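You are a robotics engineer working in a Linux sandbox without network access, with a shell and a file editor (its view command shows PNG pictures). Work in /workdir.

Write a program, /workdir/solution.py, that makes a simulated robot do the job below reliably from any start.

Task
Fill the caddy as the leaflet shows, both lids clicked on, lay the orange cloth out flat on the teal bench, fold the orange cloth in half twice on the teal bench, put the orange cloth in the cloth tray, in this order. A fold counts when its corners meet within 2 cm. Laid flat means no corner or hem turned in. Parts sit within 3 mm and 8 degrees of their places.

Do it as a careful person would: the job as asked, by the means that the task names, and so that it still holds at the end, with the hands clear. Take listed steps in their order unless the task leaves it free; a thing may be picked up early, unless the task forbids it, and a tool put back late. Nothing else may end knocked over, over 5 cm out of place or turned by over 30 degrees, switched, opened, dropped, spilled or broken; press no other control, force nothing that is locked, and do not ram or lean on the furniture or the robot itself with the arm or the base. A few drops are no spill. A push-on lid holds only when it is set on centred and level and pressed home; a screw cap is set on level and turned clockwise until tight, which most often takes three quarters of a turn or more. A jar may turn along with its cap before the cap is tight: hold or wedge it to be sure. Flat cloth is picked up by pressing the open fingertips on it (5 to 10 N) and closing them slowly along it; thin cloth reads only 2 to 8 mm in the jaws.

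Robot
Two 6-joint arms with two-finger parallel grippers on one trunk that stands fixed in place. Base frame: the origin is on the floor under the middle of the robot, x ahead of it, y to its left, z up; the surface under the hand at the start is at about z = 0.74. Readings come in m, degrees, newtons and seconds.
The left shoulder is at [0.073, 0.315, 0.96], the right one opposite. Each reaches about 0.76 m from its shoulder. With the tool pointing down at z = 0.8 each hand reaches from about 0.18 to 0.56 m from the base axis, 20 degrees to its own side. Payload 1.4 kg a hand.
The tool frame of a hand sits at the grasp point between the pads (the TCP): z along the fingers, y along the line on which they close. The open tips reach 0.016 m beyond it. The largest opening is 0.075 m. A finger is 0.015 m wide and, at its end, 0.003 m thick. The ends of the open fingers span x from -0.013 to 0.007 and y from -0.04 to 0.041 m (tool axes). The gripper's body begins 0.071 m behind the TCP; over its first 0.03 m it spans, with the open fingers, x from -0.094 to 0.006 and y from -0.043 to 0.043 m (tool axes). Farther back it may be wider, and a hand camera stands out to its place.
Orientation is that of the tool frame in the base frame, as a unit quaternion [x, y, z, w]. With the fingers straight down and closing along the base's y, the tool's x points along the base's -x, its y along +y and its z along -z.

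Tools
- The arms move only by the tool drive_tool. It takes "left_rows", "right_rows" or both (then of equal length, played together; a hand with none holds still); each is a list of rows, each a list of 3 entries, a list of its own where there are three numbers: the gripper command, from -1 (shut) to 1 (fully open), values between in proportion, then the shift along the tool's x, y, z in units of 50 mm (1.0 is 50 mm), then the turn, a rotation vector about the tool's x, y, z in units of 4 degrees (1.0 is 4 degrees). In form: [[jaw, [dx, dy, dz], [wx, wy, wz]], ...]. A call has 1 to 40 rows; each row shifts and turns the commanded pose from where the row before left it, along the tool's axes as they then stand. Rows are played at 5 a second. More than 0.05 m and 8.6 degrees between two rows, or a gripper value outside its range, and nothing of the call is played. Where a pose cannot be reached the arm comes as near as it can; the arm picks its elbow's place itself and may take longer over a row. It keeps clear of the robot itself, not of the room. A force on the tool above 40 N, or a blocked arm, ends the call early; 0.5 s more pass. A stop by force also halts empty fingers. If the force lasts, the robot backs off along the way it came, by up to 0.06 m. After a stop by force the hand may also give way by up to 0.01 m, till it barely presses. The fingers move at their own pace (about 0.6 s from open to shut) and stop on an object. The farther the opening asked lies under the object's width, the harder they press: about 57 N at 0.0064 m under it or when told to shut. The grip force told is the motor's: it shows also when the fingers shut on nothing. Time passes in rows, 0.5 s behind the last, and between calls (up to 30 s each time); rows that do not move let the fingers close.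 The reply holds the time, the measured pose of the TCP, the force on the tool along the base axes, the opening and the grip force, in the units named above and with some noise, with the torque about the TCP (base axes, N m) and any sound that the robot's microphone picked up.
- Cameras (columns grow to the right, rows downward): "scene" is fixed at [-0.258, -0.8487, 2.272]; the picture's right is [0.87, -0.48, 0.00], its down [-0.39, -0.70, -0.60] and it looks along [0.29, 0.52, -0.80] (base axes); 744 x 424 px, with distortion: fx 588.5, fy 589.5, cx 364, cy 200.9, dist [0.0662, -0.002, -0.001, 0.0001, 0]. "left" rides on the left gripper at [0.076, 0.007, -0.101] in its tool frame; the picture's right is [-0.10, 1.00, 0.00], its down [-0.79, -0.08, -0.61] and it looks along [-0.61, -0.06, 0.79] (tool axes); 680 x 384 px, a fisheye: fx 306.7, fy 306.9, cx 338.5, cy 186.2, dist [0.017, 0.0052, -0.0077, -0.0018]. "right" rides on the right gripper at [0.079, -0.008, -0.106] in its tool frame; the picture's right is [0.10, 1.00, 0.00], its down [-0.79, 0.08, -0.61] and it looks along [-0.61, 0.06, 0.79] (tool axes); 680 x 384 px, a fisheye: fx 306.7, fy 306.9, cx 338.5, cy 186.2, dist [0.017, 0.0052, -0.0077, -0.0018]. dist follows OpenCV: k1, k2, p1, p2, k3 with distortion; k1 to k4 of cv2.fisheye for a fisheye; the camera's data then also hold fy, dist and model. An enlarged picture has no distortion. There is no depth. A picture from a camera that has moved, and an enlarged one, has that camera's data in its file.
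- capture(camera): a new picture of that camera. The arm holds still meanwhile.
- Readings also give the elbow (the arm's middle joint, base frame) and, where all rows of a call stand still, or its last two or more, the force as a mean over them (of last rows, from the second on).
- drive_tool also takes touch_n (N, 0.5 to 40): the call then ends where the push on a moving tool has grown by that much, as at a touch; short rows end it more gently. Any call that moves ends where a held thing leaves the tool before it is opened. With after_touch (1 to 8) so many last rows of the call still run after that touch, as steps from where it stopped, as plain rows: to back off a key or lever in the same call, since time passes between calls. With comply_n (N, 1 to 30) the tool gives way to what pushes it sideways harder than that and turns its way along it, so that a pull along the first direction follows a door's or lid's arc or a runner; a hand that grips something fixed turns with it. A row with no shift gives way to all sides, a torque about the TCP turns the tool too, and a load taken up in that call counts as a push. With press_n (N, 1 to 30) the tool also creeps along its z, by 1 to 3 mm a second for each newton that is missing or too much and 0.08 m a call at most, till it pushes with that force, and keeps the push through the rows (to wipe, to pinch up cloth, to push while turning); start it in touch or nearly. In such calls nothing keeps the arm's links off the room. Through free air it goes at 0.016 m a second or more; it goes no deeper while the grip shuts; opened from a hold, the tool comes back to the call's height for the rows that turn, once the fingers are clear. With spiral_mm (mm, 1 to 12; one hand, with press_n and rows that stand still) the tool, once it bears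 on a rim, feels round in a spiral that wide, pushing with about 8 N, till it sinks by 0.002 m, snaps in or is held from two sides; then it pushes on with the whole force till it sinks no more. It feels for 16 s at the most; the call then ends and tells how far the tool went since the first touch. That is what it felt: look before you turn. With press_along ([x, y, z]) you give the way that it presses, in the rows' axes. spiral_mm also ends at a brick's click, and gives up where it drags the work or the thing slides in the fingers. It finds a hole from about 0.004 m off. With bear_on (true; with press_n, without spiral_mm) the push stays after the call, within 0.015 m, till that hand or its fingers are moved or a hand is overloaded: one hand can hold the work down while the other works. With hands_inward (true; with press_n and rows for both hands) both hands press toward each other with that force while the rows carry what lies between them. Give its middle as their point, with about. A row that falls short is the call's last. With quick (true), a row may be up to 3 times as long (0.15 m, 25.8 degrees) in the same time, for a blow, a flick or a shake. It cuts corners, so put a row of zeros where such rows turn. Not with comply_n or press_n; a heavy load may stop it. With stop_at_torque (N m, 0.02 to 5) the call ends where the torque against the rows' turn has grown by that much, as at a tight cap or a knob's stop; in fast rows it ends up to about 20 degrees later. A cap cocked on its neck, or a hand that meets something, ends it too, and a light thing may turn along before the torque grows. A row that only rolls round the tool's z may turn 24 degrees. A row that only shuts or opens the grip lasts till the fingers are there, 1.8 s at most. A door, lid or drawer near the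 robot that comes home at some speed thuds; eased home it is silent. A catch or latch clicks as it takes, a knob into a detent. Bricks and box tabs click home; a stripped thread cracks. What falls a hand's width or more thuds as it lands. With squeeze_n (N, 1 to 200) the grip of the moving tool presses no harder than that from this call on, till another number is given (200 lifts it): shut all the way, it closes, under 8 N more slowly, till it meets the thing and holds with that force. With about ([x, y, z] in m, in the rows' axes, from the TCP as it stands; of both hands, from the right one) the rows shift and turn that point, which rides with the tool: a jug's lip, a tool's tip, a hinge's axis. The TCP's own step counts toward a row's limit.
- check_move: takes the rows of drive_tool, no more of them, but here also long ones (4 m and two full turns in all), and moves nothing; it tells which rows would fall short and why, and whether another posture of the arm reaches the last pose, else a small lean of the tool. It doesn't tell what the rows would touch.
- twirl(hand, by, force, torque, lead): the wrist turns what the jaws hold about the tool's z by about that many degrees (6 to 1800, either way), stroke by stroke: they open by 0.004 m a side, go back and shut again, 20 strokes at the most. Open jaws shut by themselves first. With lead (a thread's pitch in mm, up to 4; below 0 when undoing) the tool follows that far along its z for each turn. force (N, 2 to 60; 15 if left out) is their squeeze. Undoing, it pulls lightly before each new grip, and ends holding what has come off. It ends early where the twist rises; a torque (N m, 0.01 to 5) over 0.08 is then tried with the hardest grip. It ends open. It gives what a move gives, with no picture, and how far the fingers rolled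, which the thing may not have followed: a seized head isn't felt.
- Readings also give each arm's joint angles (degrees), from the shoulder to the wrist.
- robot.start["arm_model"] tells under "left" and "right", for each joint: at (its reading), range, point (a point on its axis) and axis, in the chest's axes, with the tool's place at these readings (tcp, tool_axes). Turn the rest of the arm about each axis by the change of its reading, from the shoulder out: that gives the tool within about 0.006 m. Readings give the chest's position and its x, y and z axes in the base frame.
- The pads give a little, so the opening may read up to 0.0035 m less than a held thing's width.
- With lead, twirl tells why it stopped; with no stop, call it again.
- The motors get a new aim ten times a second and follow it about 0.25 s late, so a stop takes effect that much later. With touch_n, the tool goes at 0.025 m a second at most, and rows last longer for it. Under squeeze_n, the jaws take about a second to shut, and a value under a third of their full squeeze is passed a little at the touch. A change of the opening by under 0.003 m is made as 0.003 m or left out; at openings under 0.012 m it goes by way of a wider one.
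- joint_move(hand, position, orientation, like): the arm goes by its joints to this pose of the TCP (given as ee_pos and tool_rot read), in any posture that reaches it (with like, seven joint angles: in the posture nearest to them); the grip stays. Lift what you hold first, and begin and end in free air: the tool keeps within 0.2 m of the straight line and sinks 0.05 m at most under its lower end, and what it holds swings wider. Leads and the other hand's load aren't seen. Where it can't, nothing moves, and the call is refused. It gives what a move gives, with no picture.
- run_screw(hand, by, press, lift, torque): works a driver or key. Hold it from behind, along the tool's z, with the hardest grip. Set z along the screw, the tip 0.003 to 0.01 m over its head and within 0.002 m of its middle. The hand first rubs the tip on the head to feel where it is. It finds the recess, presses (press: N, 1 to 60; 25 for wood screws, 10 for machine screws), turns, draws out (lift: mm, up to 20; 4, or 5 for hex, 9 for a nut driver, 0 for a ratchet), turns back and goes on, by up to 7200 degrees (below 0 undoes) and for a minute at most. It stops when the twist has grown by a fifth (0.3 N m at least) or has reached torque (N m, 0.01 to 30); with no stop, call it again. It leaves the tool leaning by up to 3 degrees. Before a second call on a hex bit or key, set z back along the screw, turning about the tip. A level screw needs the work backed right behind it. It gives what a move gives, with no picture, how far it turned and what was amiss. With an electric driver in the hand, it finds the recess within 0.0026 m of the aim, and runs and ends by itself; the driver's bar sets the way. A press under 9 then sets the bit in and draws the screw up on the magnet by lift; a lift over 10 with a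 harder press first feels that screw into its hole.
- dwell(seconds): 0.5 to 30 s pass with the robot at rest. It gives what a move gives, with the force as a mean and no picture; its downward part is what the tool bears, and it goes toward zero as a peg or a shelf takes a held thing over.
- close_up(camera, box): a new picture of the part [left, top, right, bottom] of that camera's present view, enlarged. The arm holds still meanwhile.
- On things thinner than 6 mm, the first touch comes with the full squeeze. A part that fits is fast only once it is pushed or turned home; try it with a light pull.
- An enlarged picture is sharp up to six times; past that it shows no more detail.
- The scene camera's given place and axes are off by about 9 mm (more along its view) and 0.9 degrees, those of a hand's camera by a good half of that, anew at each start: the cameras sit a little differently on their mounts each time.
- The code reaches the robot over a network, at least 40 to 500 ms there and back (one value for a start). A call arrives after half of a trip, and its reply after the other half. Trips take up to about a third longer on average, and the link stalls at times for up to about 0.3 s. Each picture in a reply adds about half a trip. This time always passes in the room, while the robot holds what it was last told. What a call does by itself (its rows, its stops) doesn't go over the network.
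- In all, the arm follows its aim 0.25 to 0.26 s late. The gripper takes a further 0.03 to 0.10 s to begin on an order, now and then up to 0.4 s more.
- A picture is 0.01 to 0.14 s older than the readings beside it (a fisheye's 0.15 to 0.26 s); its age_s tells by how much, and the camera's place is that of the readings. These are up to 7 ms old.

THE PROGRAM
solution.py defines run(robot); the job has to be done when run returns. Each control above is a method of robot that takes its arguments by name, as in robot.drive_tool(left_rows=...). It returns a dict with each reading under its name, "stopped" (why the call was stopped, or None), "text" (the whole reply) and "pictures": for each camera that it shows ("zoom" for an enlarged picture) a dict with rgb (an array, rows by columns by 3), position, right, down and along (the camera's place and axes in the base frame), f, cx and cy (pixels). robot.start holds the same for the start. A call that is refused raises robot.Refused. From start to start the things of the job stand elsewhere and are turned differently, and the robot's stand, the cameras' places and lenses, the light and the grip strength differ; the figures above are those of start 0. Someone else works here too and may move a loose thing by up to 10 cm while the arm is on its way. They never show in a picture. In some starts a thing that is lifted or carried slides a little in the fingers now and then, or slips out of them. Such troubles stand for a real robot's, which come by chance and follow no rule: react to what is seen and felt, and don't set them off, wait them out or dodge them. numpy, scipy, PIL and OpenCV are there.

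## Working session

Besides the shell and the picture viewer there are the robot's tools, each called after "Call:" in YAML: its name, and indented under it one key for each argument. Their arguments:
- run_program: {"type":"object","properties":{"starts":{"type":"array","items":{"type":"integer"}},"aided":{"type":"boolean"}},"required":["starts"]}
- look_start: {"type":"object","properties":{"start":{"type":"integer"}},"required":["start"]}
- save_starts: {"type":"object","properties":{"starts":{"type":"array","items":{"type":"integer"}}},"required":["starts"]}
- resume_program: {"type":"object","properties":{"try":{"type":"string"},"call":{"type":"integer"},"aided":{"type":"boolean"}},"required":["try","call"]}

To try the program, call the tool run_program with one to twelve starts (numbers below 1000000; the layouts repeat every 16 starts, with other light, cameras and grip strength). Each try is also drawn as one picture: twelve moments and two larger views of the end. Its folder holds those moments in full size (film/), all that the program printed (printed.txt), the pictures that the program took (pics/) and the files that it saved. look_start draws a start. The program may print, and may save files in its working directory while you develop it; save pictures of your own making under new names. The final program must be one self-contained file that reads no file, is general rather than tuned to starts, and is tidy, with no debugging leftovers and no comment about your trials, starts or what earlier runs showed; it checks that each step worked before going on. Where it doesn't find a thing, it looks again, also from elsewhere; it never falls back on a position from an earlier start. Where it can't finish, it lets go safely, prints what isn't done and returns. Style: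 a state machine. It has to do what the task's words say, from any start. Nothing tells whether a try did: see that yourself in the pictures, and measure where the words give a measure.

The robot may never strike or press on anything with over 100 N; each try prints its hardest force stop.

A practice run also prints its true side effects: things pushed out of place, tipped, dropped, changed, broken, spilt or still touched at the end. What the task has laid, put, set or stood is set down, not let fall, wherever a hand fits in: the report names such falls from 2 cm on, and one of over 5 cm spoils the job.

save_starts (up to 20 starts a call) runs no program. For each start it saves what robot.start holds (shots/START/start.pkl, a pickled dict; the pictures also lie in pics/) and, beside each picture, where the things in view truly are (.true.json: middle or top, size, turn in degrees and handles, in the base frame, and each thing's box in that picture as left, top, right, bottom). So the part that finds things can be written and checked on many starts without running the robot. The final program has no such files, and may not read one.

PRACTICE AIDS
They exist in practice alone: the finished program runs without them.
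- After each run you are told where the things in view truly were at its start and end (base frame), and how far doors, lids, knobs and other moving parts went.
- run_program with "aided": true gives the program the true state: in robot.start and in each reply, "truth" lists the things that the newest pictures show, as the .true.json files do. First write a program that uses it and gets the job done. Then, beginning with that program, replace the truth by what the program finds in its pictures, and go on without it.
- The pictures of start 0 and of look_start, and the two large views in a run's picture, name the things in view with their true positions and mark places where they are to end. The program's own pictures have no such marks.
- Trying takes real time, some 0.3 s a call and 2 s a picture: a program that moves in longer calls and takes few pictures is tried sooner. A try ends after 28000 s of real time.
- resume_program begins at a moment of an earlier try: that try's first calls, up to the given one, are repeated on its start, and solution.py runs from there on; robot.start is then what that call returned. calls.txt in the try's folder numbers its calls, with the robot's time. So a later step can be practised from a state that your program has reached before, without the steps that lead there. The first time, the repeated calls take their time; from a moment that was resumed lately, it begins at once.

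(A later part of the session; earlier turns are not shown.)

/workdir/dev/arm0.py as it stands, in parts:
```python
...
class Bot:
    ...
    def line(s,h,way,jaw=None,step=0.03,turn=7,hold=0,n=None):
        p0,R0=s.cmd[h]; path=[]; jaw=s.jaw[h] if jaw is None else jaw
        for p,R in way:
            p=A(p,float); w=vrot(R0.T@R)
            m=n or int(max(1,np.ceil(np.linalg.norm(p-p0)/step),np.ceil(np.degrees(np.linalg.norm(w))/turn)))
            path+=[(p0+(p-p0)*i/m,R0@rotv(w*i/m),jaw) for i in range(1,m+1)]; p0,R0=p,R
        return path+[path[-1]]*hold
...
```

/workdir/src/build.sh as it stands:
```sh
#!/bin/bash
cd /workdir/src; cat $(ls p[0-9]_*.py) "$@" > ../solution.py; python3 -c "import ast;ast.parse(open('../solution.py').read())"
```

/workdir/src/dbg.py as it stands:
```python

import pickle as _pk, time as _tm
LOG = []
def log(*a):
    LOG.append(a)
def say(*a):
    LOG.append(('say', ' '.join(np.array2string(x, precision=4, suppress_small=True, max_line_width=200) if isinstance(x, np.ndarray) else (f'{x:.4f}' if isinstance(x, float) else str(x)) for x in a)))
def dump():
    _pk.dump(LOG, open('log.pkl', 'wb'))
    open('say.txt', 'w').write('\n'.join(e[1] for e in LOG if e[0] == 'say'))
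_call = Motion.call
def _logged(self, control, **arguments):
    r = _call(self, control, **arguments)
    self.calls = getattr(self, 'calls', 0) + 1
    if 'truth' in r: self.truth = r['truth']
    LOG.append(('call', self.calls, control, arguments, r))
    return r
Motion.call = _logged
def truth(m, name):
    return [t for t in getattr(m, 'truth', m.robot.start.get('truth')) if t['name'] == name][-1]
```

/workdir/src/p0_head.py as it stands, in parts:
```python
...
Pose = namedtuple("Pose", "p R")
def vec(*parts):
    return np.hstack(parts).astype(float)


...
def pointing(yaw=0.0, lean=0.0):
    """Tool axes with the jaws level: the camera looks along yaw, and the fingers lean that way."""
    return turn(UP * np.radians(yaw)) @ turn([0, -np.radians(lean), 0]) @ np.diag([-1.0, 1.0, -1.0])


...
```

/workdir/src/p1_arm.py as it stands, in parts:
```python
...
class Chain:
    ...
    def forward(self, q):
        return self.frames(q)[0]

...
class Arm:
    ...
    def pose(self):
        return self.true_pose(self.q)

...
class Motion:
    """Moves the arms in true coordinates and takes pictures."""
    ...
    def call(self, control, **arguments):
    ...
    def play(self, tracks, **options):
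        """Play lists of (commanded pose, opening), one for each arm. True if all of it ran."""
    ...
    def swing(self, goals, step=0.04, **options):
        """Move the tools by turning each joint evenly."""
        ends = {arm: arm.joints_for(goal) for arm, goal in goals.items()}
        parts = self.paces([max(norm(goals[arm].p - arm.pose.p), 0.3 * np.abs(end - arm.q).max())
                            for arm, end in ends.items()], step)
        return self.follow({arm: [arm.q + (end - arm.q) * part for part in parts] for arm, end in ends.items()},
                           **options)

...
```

Call:
run_program:
  starts: [3]

```text
start 3: the program ran to its end; ended at 79 s after 64 calls; force stops 0; side effects: none; picture: runs/007_start3/film.png
truly, at the start (base frame, m): blue pump dispenser middle [0.459, 0.192, 0.777], turned -39.0 degrees; white swab tube middle [0.457, 0.419, 0.779], turned -93.0 degrees; yellow cleaner dropper middle [0.38, 0.205, 0.785], turned 100.0 degrees; red dust blower middle [0.35, 0.496, 0.79], turned -162.0 degrees; steel dispenser lid middle [0.316, 0.15, 0.747], turned -175.0 degrees; green tube lid middle [0.361, 0.384, 0.747], turned -82.0 degrees; orange cloth middle [0.509, 0.019, 0.757], its own corners [[0.547, 0.072, 0.741], [0.597, 0.004, 0.74], [0.432, -0.038, 0.741], [0.386, 0.119, 0.743]], 33% lying open; teal bench top [0.54, 0.1, 0.74], turned -90.0 degrees; cloth tray top [0.435, -0.3, 0.744], turned -90.0 degrees; cleaning caddy middle [0.535, 0.36, 0.753], turned -90.0 degrees; cloth tray middle [0.435, -0.3, 0.752], turned -90.0 degrees
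truly, at the end (base frame, m): blue pump dispenser middle [0.459, 0.192, 0.777], turned -39.0 degrees; white swab tube middle [0.457, 0.419, 0.779], turned -93.0 degrees; yellow cleaner dropper middle [0.38, 0.205, 0.785], turned 100.0 degrees; red dust blower middle [0.35, 0.496, 0.79], turned -162.0 degrees; steel dispenser lid middle [0.316, 0.15, 0.747], turned -175.0 degrees; green tube lid middle [0.361, 0.384, 0.747], turned -82.0 degrees; orange cloth middle [0.509, 0.019, 0.757], its own corners [[0.547, 0.072, 0.741], [0.597, 0.004, 0.74], [0.432, -0.038, 0.741], [0.386, 0.119, 0.743]], 33% lying open; teal bench top [0.54, 0.1, 0.74], turned -90.0 degrees; cloth tray top [0.435, -0.3, 0.744], turned -90.0 degrees; cleaning caddy middle [0.535, 0.36, 0.753], turned -90.0 degrees; cloth tray middle [0.435, -0.3, 0.752], turned -90.0 degrees; leaflet middle [0.714, 0.444, 0.873], turned -87.0 degrees
```

```bash
cd /workdir; cat runs/007_start3/say.txt
```

```text
swing [-0.8  1.6  0.8] [0.3 0.3 0. ] [-1.  -0.3 -2.2] [-0.1  0.3 -0.6] lag [-0.22  0.99  1.06 -1.22  0.48 -0.67]
 settle [-0.7 -0.4 -0.3] [-0.   0.2 -0.3] [-1.2  1.6 -0.7] [0.3 0.1 0.3] lag [ 0.23 -1.05  0.73 -0.96 -0.79  0.99]
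 settle [-0.5  0.1 -0.3] [-0.2  0.   0. ] [-1.9 -0.6 -1.2] [ 0.   0.3 -0.1] lag [-0.15 -0.99 -0.9  -0.87 -0.53  0.9 ]
 settle [-0.8 -1.3 -0.5] [-0.1  0.3 -0. ] [-1.9  1.1 -1.1] [0.2 0.4 0.1] lag [ 0.07  0.91 -0.8   0.57  0.59  0.68]
 settle [-0.1  0.2 -0. ] [ 0.1 -0.  -0. ] [-1.5 -1.  -1.4] [-0.1  0.3 -0.1] lag [-0.19 -0.97 -0.8  -0.81  0.45 -0.73]
 by [0, 0, -0.01] [ 0.6 -0.2  1.2] [-0.1  0.1 -0. ] [0.  0.6 0.7] [0.1 0.2 0. ] lag [-0.18  0.78  1.22 -1.22 -0.48 -0.73]
   settle [-0.4  0.4 -2. ] [-0.   0.1  0.1] [-1.2 -0.7 -3.1] [-0.1  0.3 -0. ] lag [-0.09 -1.    0.68 -0.7   0.45 -0.72]
 by [0, 0, -0.01] [ 0.2 -0.1  1.3] [ 0.1 -0.1 -0.3] [0.9 0.2 1.5] [ 0.1 -0.  -0. ] lag [ 0.01  0.92  0.95 -0.98  0.38 -0.48]
   settle [0.6 0.2 0.4] [-0.1 -0.2 -0. ] [ 1.6 -0.1  0.5] [-0.1 -0.3  0.1] lag [-0.01  0.88  0.96 -0.85 -0.33  0.78]
 by [0, 0, -0.005] [-0.6  0.1  0.4] [-0.  0. -0.] [-0.6  0.4 -0. ] [ 0.1  0.2 -0.4] lag [ 0.07  1.01  0.89 -0.95  0.48  0.83]
   settle [ 0.4  0.2 -1.8] [-0.   0.3 -0. ] [-0.1 -0.  -0.6] [-0.1  0.  -0.2] lag [ 0.04  0.49 -0.66 -0.84  0.45  0.76]
 by [0.001, 0, 0] [-0.7 -0.3 -1.3] [-0.1  0.2  0.3] [-1.6  0.4 -0.7] [ 0.1  0.2 -0. ] lag [ 0.09 -1.13 -0.87  0.68 -0.28  0.49]
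   settle [-0.5  0.1 -1.1] [0.  0.2 0.2] [-2.2  0.5 -0.5] [0.  0.4 0.2] lag [ 0.06 -1.16 -0.8   0.66  0.4  -0.69]
 by [0, 0.001, 0] [-0.9 -0.6 -1.1] [-0.1  0.2  0.1] [ 0.5 -0.7  0. ] [-0.  -0.1  0.2] lag [-0.05 -1.15 -0.93  0.68 -0.21 -0.79]
   settle [-0.9 -0.4 -0.9] [ 0.   0.2 -0.3] [-0.3 -0.3  0.6] [0.1 0.  0.2] lag [-0.17 -1.06 -0.88  0.63  0.33 -0.51]
 by [-0.002, -0.001, 0] [ 0.7  0.1 -1.7] [-0.1  0.2 -0. ] [-0.5  0.5 -1.5] [-0.   0.4  0.1] lag [-0.   -1.56  1.05 -0.81 -0.14  0.6 ]
   settle [-0.8 -0.2 -2. ] [-0.1  0.5 -0. ] [-1.   0.8 -2.1] [0.1 0.5 0.1] lag [ 0.04 -1.47  0.95  0.48  0.37  0.58]
 by [0, 0, -0.005] [-2.  -0.4 -1.1] [-0.1  0.6 -0.1] [0.5 0.5 1.7] [-0.   0.1  0.1] lag [ 0.01 -1.25  0.8  -1.07  0.37  0.67]
   settle [-0.8  0.2 -1.6] [-0.1  0.2  0. ] [ 0.5  0.5 -1.1] [-0.  -0.   0.1] lag [ 0.09 -1.16 -0.93 -0.8   0.41  0.64]
 by [0, 0, 0.02] [-1.2 -0.1 -3.8] [-0.   0.4 -0.1] [-1.5  0.6 -5.1] [ 0.1  0.7 -0. ] lag [ 0.01 -1.32 -1.35  1.01  0.31  0.68]
   settle [-1.  -0.8 -1.7] [-0.   0.1 -0.1] [-1.1  0.2 -2.8] [0.1 0.5 0.1] lag [-0.11 -1.12 -1.37  0.95 -0.15  0.57]
drag [-0.09 -1.15 -1.27 -0.85 -0.15 -0.56 -0.05  0.59  0.83  0.89  0.32  0.57]
swing [-1.7  3.3  5.9] [-0.2 -0.6  0.1] [ 1.4 -1.8  5.1] [ 0.5 -0.6  0.4] lag [ 0.49  1.77 -1.91  0.99  0.62  0.97]
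 settle [-1.1  2.1  5.8] [-0.2 -0.7  0.5] [ 0.1 -0.8  1.5] [ 0.1 -0.3 -0.2] lag [ 0.46  2.04 -1.99  1.03  0.56  0.52]
 settle [-0.7 -0.   3.5] [-0.  -0.4  0. ] [ 0.2 -0.3  1.7] [-0.1 -0.3 -0.2] lag [ 0.38  1.56 -1.7   0.95  0.52 -0.56]
 settle [-0.5 -0.1  3.5] [-0.  -0.4  0. ] [ 0.3 -0.1  1.8] [ 0.  -0.3 -0. ] lag [ 0.39  2.02 -1.86  0.95  0.56 -0.58]
 settle [-0.5 -0.2  3.5] [-0.  -0.4 -0. ] [ 0.3 -0.2  1.8] [ 0.1 -0.3 -0. ] lag [ 0.37  2.   -1.83  0.93  0.53 -0.52]
 by [0, 0, -0.01] [-0.2 -0.7 -1.2] [-0.1  0.4 -0.1] [ 1.2 -0.2  3.7] [ 0.  -0.6  0.1] lag [ 0.3   0.99  1.31 -1.3   0.56  0.54]
   settle [-0.1  0.3 -4.8] [-0.   0.2  0.1] [ 0.6 -0.1  2.1] [-0.  -0.5 -0. ] lag [-0.04 -1.36  0.5  -0.42  0.49  0.46]
 by [0, 0, -0.01] [-0.8 -0.6 -2.3] [-0.   0.2 -0.1] [-0.5  0.1  2.9] [-0.1 -0.3  0.1] lag [ 0.31 -1.34  0.16 -0.22  0.49 -0.53]
   settle [0.9 1.1 0.5] [-0.1 -0.2  0.2] [ 0.1 -0.4  0.5] [-0.1 -0.1 -0.1] lag [ 0.12 -1.35 -1.41  0.93  0.56  0.49]
 by [0, 0, -0.005] [ 0.9 -0.5  4.5] [-0.1 -0.1 -0.1] [-1.6 -0.1 -0.8] [-0.   0.3  0. ] lag [ 0.28  1.07  1.3  -1.23  0.59 -0.47]
   settle [-0.4 -0.2  0.8] [-0.1  0.1 -0. ] [ 0.  -0.  -1.8] [0.  0.1 0. ] lag [ 0.08  1.08  0.41 -0.56  0.54  0.53]
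 by [0.001, 0, 0] [-0.7 -0.1  0.8] [-0.   0.   0.1] [ 0.7 -0.1 -0.1] [-0.  -0.2 -0. ] lag [ 0.09  1.26 -1.6  -0.59  0.53  0.47]
   settle [0.5 0.3 0.9] [-0.1 -0.3  0. ] [ 0.4 -0.4 -0.1] [ 0.  -0.2  0. ] lag [ 0.15  1.23 -1.64 -0.26  0.59 -0.43]
 by [0, 0.001, 0] [ 1.2 -0.5  1.7] [-0.  -0.4  0. ] [ 0.5 -0.6  0.1] [-0.1 -0.2  0.1] lag [ 0.03  1.25 -1.49  1.05  0.54 -0.52]
   settle [ 0.7 -1.2  1.5] [-0.  -0.3 -0.1] [ 0.6 -0.2  0.2] [-0.1 -0.2  0.1] lag [-0.07  1.23  0.35  1.08  0.53 -0.5 ]
 by [-0.002, -0.001, 0] [-3.2 -0.3 -3.3] [-0.   0.8  0. ] [2.4 0.3 0.7] [-0.  -0.2  0.2] lag [ 0.07 -1.45 -0.18 -0.41  0.54  0.51]
   settle [-1.2  0.1 -1.1] [ 0.   0.4 -0. ] [ 1.7 -0.6  0.1] [ 0.  -0.1 -0.1] lag [ 0.1  -1.48 -1.47 -0.56  0.49 -0.38]
 by [0, 0, -0.005] [ 1.5 -0.2  3.7] [-0.1 -0.2  0. ] [-1.5  0.9 -0.8] [-0.   0.4  0.1] lag [ 0.1   1.07  0.78 -1.03 -0.09  0.47]
   settle [3.1 0.3 3.2] [ 0.  -0.7 -0. ] [2.  0.2 1.3] [-0.1 -0.3  0. ] lag [ 0.13  1.12  0.57 -0.88  0.5  -0.38]
 by [0, 0, 0.02] [ 0.4 -0.6 -2.7] [ 0.   0.1 -0. ] [-1.1 -0.2 -0.8] [-0.   0.1 -0.1] lag [ 0.19 -1.67 -1.68  1.39  0.45  0.46]
   settle [1.7 0.2 2.2] [-0.1 -0.1 -0. ] [-0.9  0.   0.7] [-0.   0.2  0. ] lag [ 0.13 -1.79 -0.65  0.57 -0.03 -0.29]
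drag [ 0.12 -1.62 -0.84 -0.89 -0.04 -0.31  0.21  1.07  0.44  0.68  0.52  0.48]
swing [ 1.2 -2.   0.7] [0.4 0.2 0.9] [-1.8  2.7 -0.7] [-0.1  0.5 -1.2] lag [-0.39 -1.9   1.05 -1.31 -0.96 -1.42]
 settle [ 1.9 -1.5 -0.1] [ 0.6 -0.   0.1] [ 0.1  2.1 -0.9] [-0.3  0.1 -0.1] lag [-0.54 -1.9   0.96 -0.92 -1.15 -0.92]
 settle [ 1.  -1.3 -0.7] [ 0.3 -0.  -0.4] [0.3 3.1 0.1] [-0.1 -0.   0.2] lag [-0.32 -1.8   0.95  0.77 -0.55 -0.6 ]
 settle [ 0.9 -0.5 -0.5] [ 0.2  0.  -0.1] [ 0.3  2.9 -0.7] [-0.   0.   0.7] lag [-0.43 -1.88  1.04  0.7  -0.73  0.46]
 settle [ 0.8 -0.5 -0.5] [ 0.2  0.  -0.1] [0.2 2.  0.4] [-0.2 -0.   0.4] lag [-0.55 -1.87  1.02  0.7  -0.73  0.46]
 by [0, 0, -0.01] [-1.6  0.5 -1.5] [0.2 0.  0. ] [-0.6  2.4  0.7] [0.  0.2 0.3] lag [-0.38  1.31  0.24 -0.5  -0.68  0.54]
   settle [-1.7  0.6 -2. ] [-0.1  0.1  0.1] [ 0.2  2.2 -0.6] [0.  0.  0.3] lag [-0.23  1.31 -1.39  0.97 -0.35  0.47]
 by [0, 0, -0.01] [ 0.7 -0.3  2.2] [ 0.1  0.3 -0.1] [-0.3  2.1  0.8] [-0.  -0.   0.2] lag [ 0.11  1.08  1.29 -1.53  0.37  0.5 ]
   settle [1.4 1.  1.3] [-0.  -0.2  0.1] [ 0.5  1.8 -0.8] [0.  0.  0.3] lag [-0.11 -1.75  0.69 -1.33 -0.29  0.46]
 by [0, 0, -0.005] [2.1 0.2 2.8] [ 0.1 -0.5 -0.1] [1.5 1.5 2. ] [-0.1 -0.2  0.2] lag [ 0.1   1.27  0.94 -1.27  0.36  0.53]
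   settle [-0.7  0.2 -0.6] [-0. -0.  0.] [1.  1.4 0.4] [ 0.  -0.1  0.2] lag [-0.09  1.28  0.54  1.07 -0.26  0.47]
 by [0.001, 0, 0] [ 0.5 -0.5 -0.5] [ 0.1  0.2 -0.1] [0.1 1.3 0.1] [-0.   0.1  0.2] lag [-0.02  0.96 -0.92  0.64  0.22  0.49]
   settle [1.7 0.8 1.1] [-0.  -0.2  0.1] [-1.1  1.3 -0.2] [0.1 0.2 0.2] lag [-0.03 -1.82  1.01 -1.3  -0.19  0.42]
 by [0, 0.001, 0] [ 1.8 -0.3  1.2] [ 0.1 -0.2 -0.1] [ 0.1  0.1 -0.6] [-0.   0.   0.1] lag [-0.16 -1.91  0.99 -1.35 -0.29 -0.63]
   settle [ 2.  -0.   1.3] [ 0.1 -0.3 -0.1] [ 0.7 -0.2  0.5] [-0.  -0.2  0.1] lag [-0.11 -1.8   0.93 -1.19 -0.27 -0.58]
 by [-0.002, -0.001, 0] [2.7 0.2 1.6] [ 0.1 -0.5  0. ] [-0.4  1.4 -2.6] [-0.   0.3  0.2] lag [-0.02 -1.85  0.92 -0.95 -0.22  0.45]
   settle [1.3 0.5 0.4] [ 0.  -0.3  0.1] [-0.9  1.4 -2.8] [0.1 0.4 0.1] lag [ 0.04 -1.74  0.81  0.99 -0.19  0.38]
 by [0, 0, -0.005] [0.4 0.2 1.6] [ 0.  -0.3 -0.1] [-1.8  0.9 -1.9] [0.1 0.5 0.1] lag [ 0.03  1.24  0.78 -0.93 -0.12 -0.51]
   settle [-0.4  0.3  0.9] [0. 0. 0.] [ 0.5  0.8 -0.1] [-0.  -0.2  0.1] lag [ 0.04  1.25 -0.9   0.47  0.23  0.45]
 by [0, 0, 0.02] [ 0.8  0.4 -1. ] [ 0.1 -0.1  0. ] [ 0.1  1.2 -3.8] [-0.   0.   0.1] lag [ 0.01 -1.99 -0.96  0.81  0.15  0.47]
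   settle [0.6 0.1 0.2] [-0.  -0.2  0.1] [ 1.3  1.1 -1. ] [-0.1 -0.1  0.2] lag [ 0.02 -1.81 -0.99  0.81 -0.19  0.37]
drag [-0.05 -1.84 -0.95 -0.94 -0.19 -0.54  0.    1.24  0.79  0.6   0.25  0.38]
jm [0.7 0.1 0.4] [-0.  -0.3  0.1] [ 1.4  1.1 -0.8] [-0.1 -0.2  0.2] lag [ 0.03 -1.78 -1.    0.85 -0.15  0.37]
78.5000 time_s: 78.5
left_ee_pos: [0.4997, 0.3501, 0.9004]
left_tool_rot: [-0.001, 0.976, 0.0, 0.219]
left_force: [0.6, -0.5, -2.1]
left_torque: [0.05, -0.01, -0.04]
left_width: 0.075
left_finger_force: 0.0
l
```

```bash
cd /workdir/src; cat > t2.py <<'E'
def run(robot):
    m=Motion(robot); log('start',robot.start)
    try: work(m)
    finally: dump()
def work(m):
    L,R=m.arms['left'],m.arms['right']
    g={L:Pose(vec([.5,.3,.91]),pointing(70,10)),R:Pose(vec([.5,-.3,.86]),pointing(0,25))}
    m.swing(g,rest=2); q0={a:a.q.copy() for a in g}; s=np.array([1,1,1,-1,1,1.])
    for c in np.r_[np.arange(0,2.6,.2),np.arange(2.6,-2.6,-.2),np.arange(-2.6,2.7,.2)]:
        m.play({a:[(a.chain.forward(q0[a]+np.radians(c)*s),a.jaw)]*2 for a in g})
        log('d',c,[np.degrees(a.q-q0[a])*s for a in g])
    for rep,(n,end) in enumerate([(6,2.),(6,2.),(6,2.1),(6,2.2),(6,1.9),(3,2.),(3,2.),(12,2.),(12,2.),(12,2.1),(12,2.2)]):
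        cs=np.r_[0,-2.5,-2.5,np.linspace(0,end,n+1),end,end]
        m.play({a:[(a.chain.forward(q0[a]+np.radians(c)*s),a.jaw) for c in cs] for a in g})
        say(n,end,*[(end-np.degrees(a.q-q0[a])*s).round(2) for a in g],(L.pose.p*1e3).round(1))
    for k in range(3):
        m.call('dwell',seconds=5); say('dwell',*[(end-np.degrees(a.q-q0[a])*s).round(2) for a in g],(L.pose.p*1e3).round(1))
E
./build.sh dbg.py t2.py
```

```text
(no output)
```

Call:
run_program:
  starts: [3]

```text
start 3: the program ran to its end; ended at 128 s after 81 calls; force stops 0; side effects: none; picture: runs/008_start3/film.png
truly, at the start (base frame, m): blue pump dispenser middle [0.459, 0.192, 0.777], turned -39.0 degrees; white swab tube middle [0.457, 0.419, 0.779], turned -93.0 degrees; yellow cleaner dropper middle [0.38, 0.205, 0.785], turned 100.0 degrees; red dust blower middle [0.35, 0.496, 0.79], turned -162.0 degrees; steel dispenser lid middle [0.316, 0.15, 0.747], turned -175.0 degrees; green tube lid middle [0.361, 0.384, 0.747], turned -82.0 degrees; orange cloth middle [0.509, 0.019, 0.757], its own corners [[0.547, 0.072, 0.741], [0.597, 0.004, 0.74], [0.432, -0.038, 0.741], [0.386, 0.119, 0.743]], 33% lying open; teal bench top [0.54, 0.1, 0.74], turned -90.0 degrees; cloth tray top [0.435, -0.3, 0.744], turned -90.0 degrees; cleaning caddy middle [0.535, 0.36, 0.753], turned -90.0 degrees; cloth tray middle [0.435, -0.3, 0.752], turned -90.0 degrees
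truly, at the end (base frame, m): blue pump dispenser middle [0.459, 0.192, 0.777], turned -39.0 degrees; white swab tube middle [0.457, 0.419, 0.779], turned -93.0 degrees; yellow cleaner dropper middle [0.38, 0.205, 0.785], turned 100.0 degrees; red dust blower middle [0.35, 0.496, 0.79], turned -162.0 degrees; steel dispenser lid middle [0.316, 0.15, 0.747], turned -175.0 degrees; green tube lid middle [0.361, 0.384, 0.747], turned -82.0 degrees; orange cloth middle [0.509, 0.019, 0.757], its own corners [[0.547, 0.072, 0.741], [0.597, 0.004, 0.74], [0.432, -0.038, 0.741], [0.386, 0.119, 0.743]], 33% lying open; teal bench top [0.54, 0.1, 0.74], turned -90.0 degrees; cloth tray top [0.435, -0.3, 0.744], turned -90.0 degrees; cloth tray middle [0.435, -0.3, 0.752], turned -90.0 degrees; cleaning caddy middle [0.535, 0.36, 0.753], turned -90.0 degrees; leaflet middle [0.714, 0.444, 0.873], turned -87.0 degrees
```

```bash
cd /workdir; cat runs/008_start3/say.txt; python3 - <<'E'
import pickle,numpy as np,cv2
L=[e for e in pickle.load(open('runs/008_start3/log.pkl','rb')) if e[0]=='d']
im=np.full((500,1500,3),255,np.uint8)
for a in range(2):
  for j in range(6):
    P=np.array([[j*250+125+e[1]*42,a*250+125-e[2][a][j]*42] for e in L]).astype(np.int32)
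    cv2.polylines(im,[P],False,(200,0,0)); [cv2.circle(im,tuple(p),2,(0,0,200),-1) for p in P.tolist()]
    cv2.line(im,(j*250+15,a*250+235),(j*250+235,a*250+15),(180,180,180))
cv2.imwrite('v/a.png',im)
E
```

```text
6 2.0000 [0.39 1.26 0.95 0.95 0.82 0.58] [0.44 1.18 0.83 0.76 0.78 0.84] [498.1 291.9 900.4]
6 2.0000 [0.44 1.34 0.76 0.83 0.83 0.65] [0.46 1.24 1.07 0.99 0.85 0.83] [497.8 292.3 900.2]
6 2.1000 [0.49 1.13 1.31 1.09 0.93 0.57] [0.44 1.15 0.84 0.64 0.76 0.73] [499.  291.9 899.9]
6 2.2000 [0.19 1.44 0.23 0.64 0.56 0.31] [0.59 1.06 0.95 0.81 0.79 1.03] [496.3 290.1 896.2]
6 1.9000 [0.52 1.37 0.37 0.57 0.9  0.73] [0.46 1.18 0.89 0.67 0.77 0.95] [497.2 293.2 899.9]
3 2.0000 [0.31 1.47 0.41 0.98 0.75 0.5 ] [0.5  1.2  0.45 0.48 0.74 0.78] [495.8 291.5 899.6]
3 2.0000 [0.51 1.4  0.42 0.52 0.82 1.11] [0.57 1.07 0.77 0.71 0.92 1.16] [497.3 293.  899.1]
12 2.0000 [0.41 1.2  0.92 0.99 0.81 0.61] [0.48 1.07 0.78 0.94 0.79 1.1 ] [497.8 292.1 899.9]
12 2.0000 [0.52 1.51 0.44 0.58 1.06 0.88] [0.65 1.11 0.92 0.46 0.82 0.94] [497.5 292.3 900.1]
12 2.1000 [0.46 1.35 0.77 1.01 0.82 0.67] [0.54 1.06 1.15 1.07 0.72 1.16] [497.  292.  899.1]
12 2.2000 [0.46 1.63 0.44 0.29 0.82 0.8 ] [0.46 0.95 0.91 0.88 0.48 0.82] [498.7 291.5 898.5]
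dwell [0.37 1.54 0.36 0.29 0.79 0.77] [0.36 0.89 0.88 0.87 0.45 0.84] [498.3 290.9 897.5]
dwell [0.31 1.51 0.25 0.25 0.71 0.7 ] [0.33 0.83 0.75 0.83 0.42 0.79] [497.9 290.7 896.8]
dwell [0.3  1.47 0.15 0.25 0.75 0.75] [0.29 0.78 0.71 0.86 0.42 0.76] [497.4 290.5 896.1]
```

View /workdir/v/a.png

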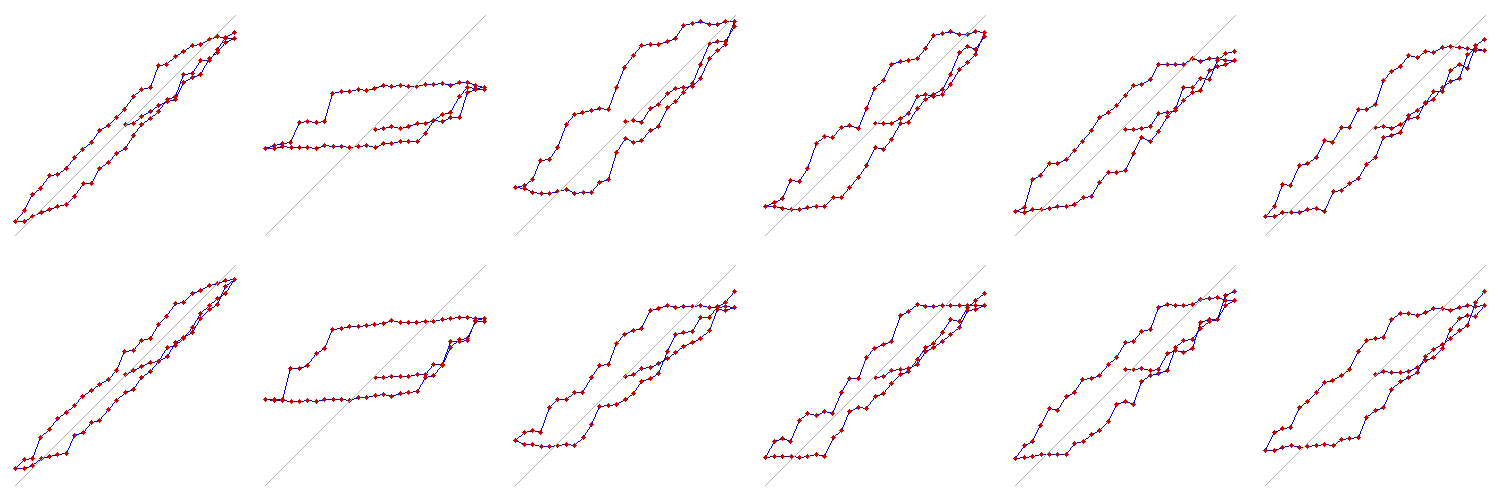

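```bash
cd /workdir/dev; cat > c1.py <<'E'
import pickle,json,cv2,numpy as np
np.set_printoptions(precision=2,suppress=True,linewidth=200)
res={}
for s in range(16):
    st=pickle.load(open(f'../shots/{s}/start.pkl','rb'))
    for c in('left','right'):
        rgb=st['pictures'][c]['rgb']; f=cv2.GaussianBlur(rgb.astype(np.float32),(0,0),1); hsv=cv2.cvtColor(f/255,cv2.COLOR_RGB2HSV)
        teal=(abs(hsv[...,0]-175)<25)&(hsv[...,1]>0.3)&(hsv[...,2]>0.2); T=np.median(f[teal],0)
        noise=np.std((rgb[...,1]-f[...,1])[cv2.erode(teal.astype(np.uint8),np.ones((9,9)))>0])
        res.setdefault('teal',[]).append(np.r_[T,np.median(hsv[teal],0),noise])
        g=f/T*[55,125,122]; h2=cv2.cvtColor(g.astype(np.float32)/255,cv2.COLOR_RGB2HSV)
        for n,h0,dh in(('blue',220,25),('red',0,12),('orange',26,10),('yellow',52,12),('green',128,22)):
            m=(abs((hsv[...,0]-h0+180)%360-180)<dh)&(hsv[...,1]>0.5)&(hsv[...,2]>0.15); m=cv2.erode(m.astype(np.uint8),np.ones((5,5)))>0
            if m.sum()>30: res.setdefault(n,[]).append(np.r_[np.median(f[m],0)/T[1],np.median(hsv[m],0),0])
        res.setdefault('finger',[]).append(np.r_[f[260,250]/T[1],hsv[260,250],0])
for k,v in res.items(): v=np.array(v); print(k,len(v),'\n  ',v.min(0),'\n  ',np.median(v,0),'\n  ',v.max(0))
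E
python3 c1.py; python3 - <<'E'
import pickle,cv2,numpy as np
ims=[]
for s in (0,3,4,9):
    st=pickle.load(open(f'/workdir/shots/{s}/start.pkl','rb'))
    ims.append(cv2.resize(st['pictures']['left']['rgb'][130:384,150:560,::-1],None,fx=1.8,fy=1.8,interpolation=cv2.INTER_CUBIC))
cv2.imwrite('/workdir/v/a.png',cv2.convertScaleAbs(np.hstack(ims[1:3]),alpha=1.7))
E
```

```text
teal 32 
   [ 54.18 103.19  99.94 166.73   0.46   0.4    0.65] 
   [ 67.67 129.32 124.07 176.6    0.48   0.51   1.05] 
   [ 84.07 156.63 154.82 182.66   0.52   0.61   1.91]
blue 32 
   [  0.35   0.67   1.04 212.57   0.53   0.48   0.  ] 
   [  0.5    0.79   1.22 216.87   0.6    0.62   0.  ] 
   [  0.65   0.92   1.36 218.33   0.66   0.78   0.  ]
red 28 
   [0.46 0.16 0.14 3.09 0.66 0.24 0.  ] 
   [0.9  0.3  0.24 4.51 0.74 0.46 0.  ] 
   [1.15 0.35 0.29 5.85 0.79 0.61 0.  ]
orange 32 
   [ 0.85  0.5   0.2  26.05  0.7   0.39  0.  ] 
   [ 1.14  0.68  0.28 27.49  0.75  0.58  0.  ] 
   [ 1.34  0.81  0.33 29.72  0.8   0.71  0.  ]
yellow 27 
   [ 0.8   0.72  0.17 48.82  0.74  0.45  0.  ] 
   [ 1.14  0.99  0.22 51.05  0.79  0.56  0.  ] 
   [ 1.41  1.22  0.31 54.3   0.83  0.78  0.  ]
green 24 
   [  0.27   0.74   0.37 126.31   0.54   0.32   0.  ] 
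   [  0.34   0.9    0.46 132.87   0.63   0.47   0.  ] 
   [  0.45   1.05   0.53 135.84   0.66   0.57   0.  ]
finger 32 
   [ 0.22  0.24  0.23 28.15  0.05  0.11  0.  ] 
   [  0.3    0.38   0.36 169.36   0.28   0.18   0.  ] 
   [  1.37   1.17   1.13 181.98   0.71   0.71   0.  ]
```

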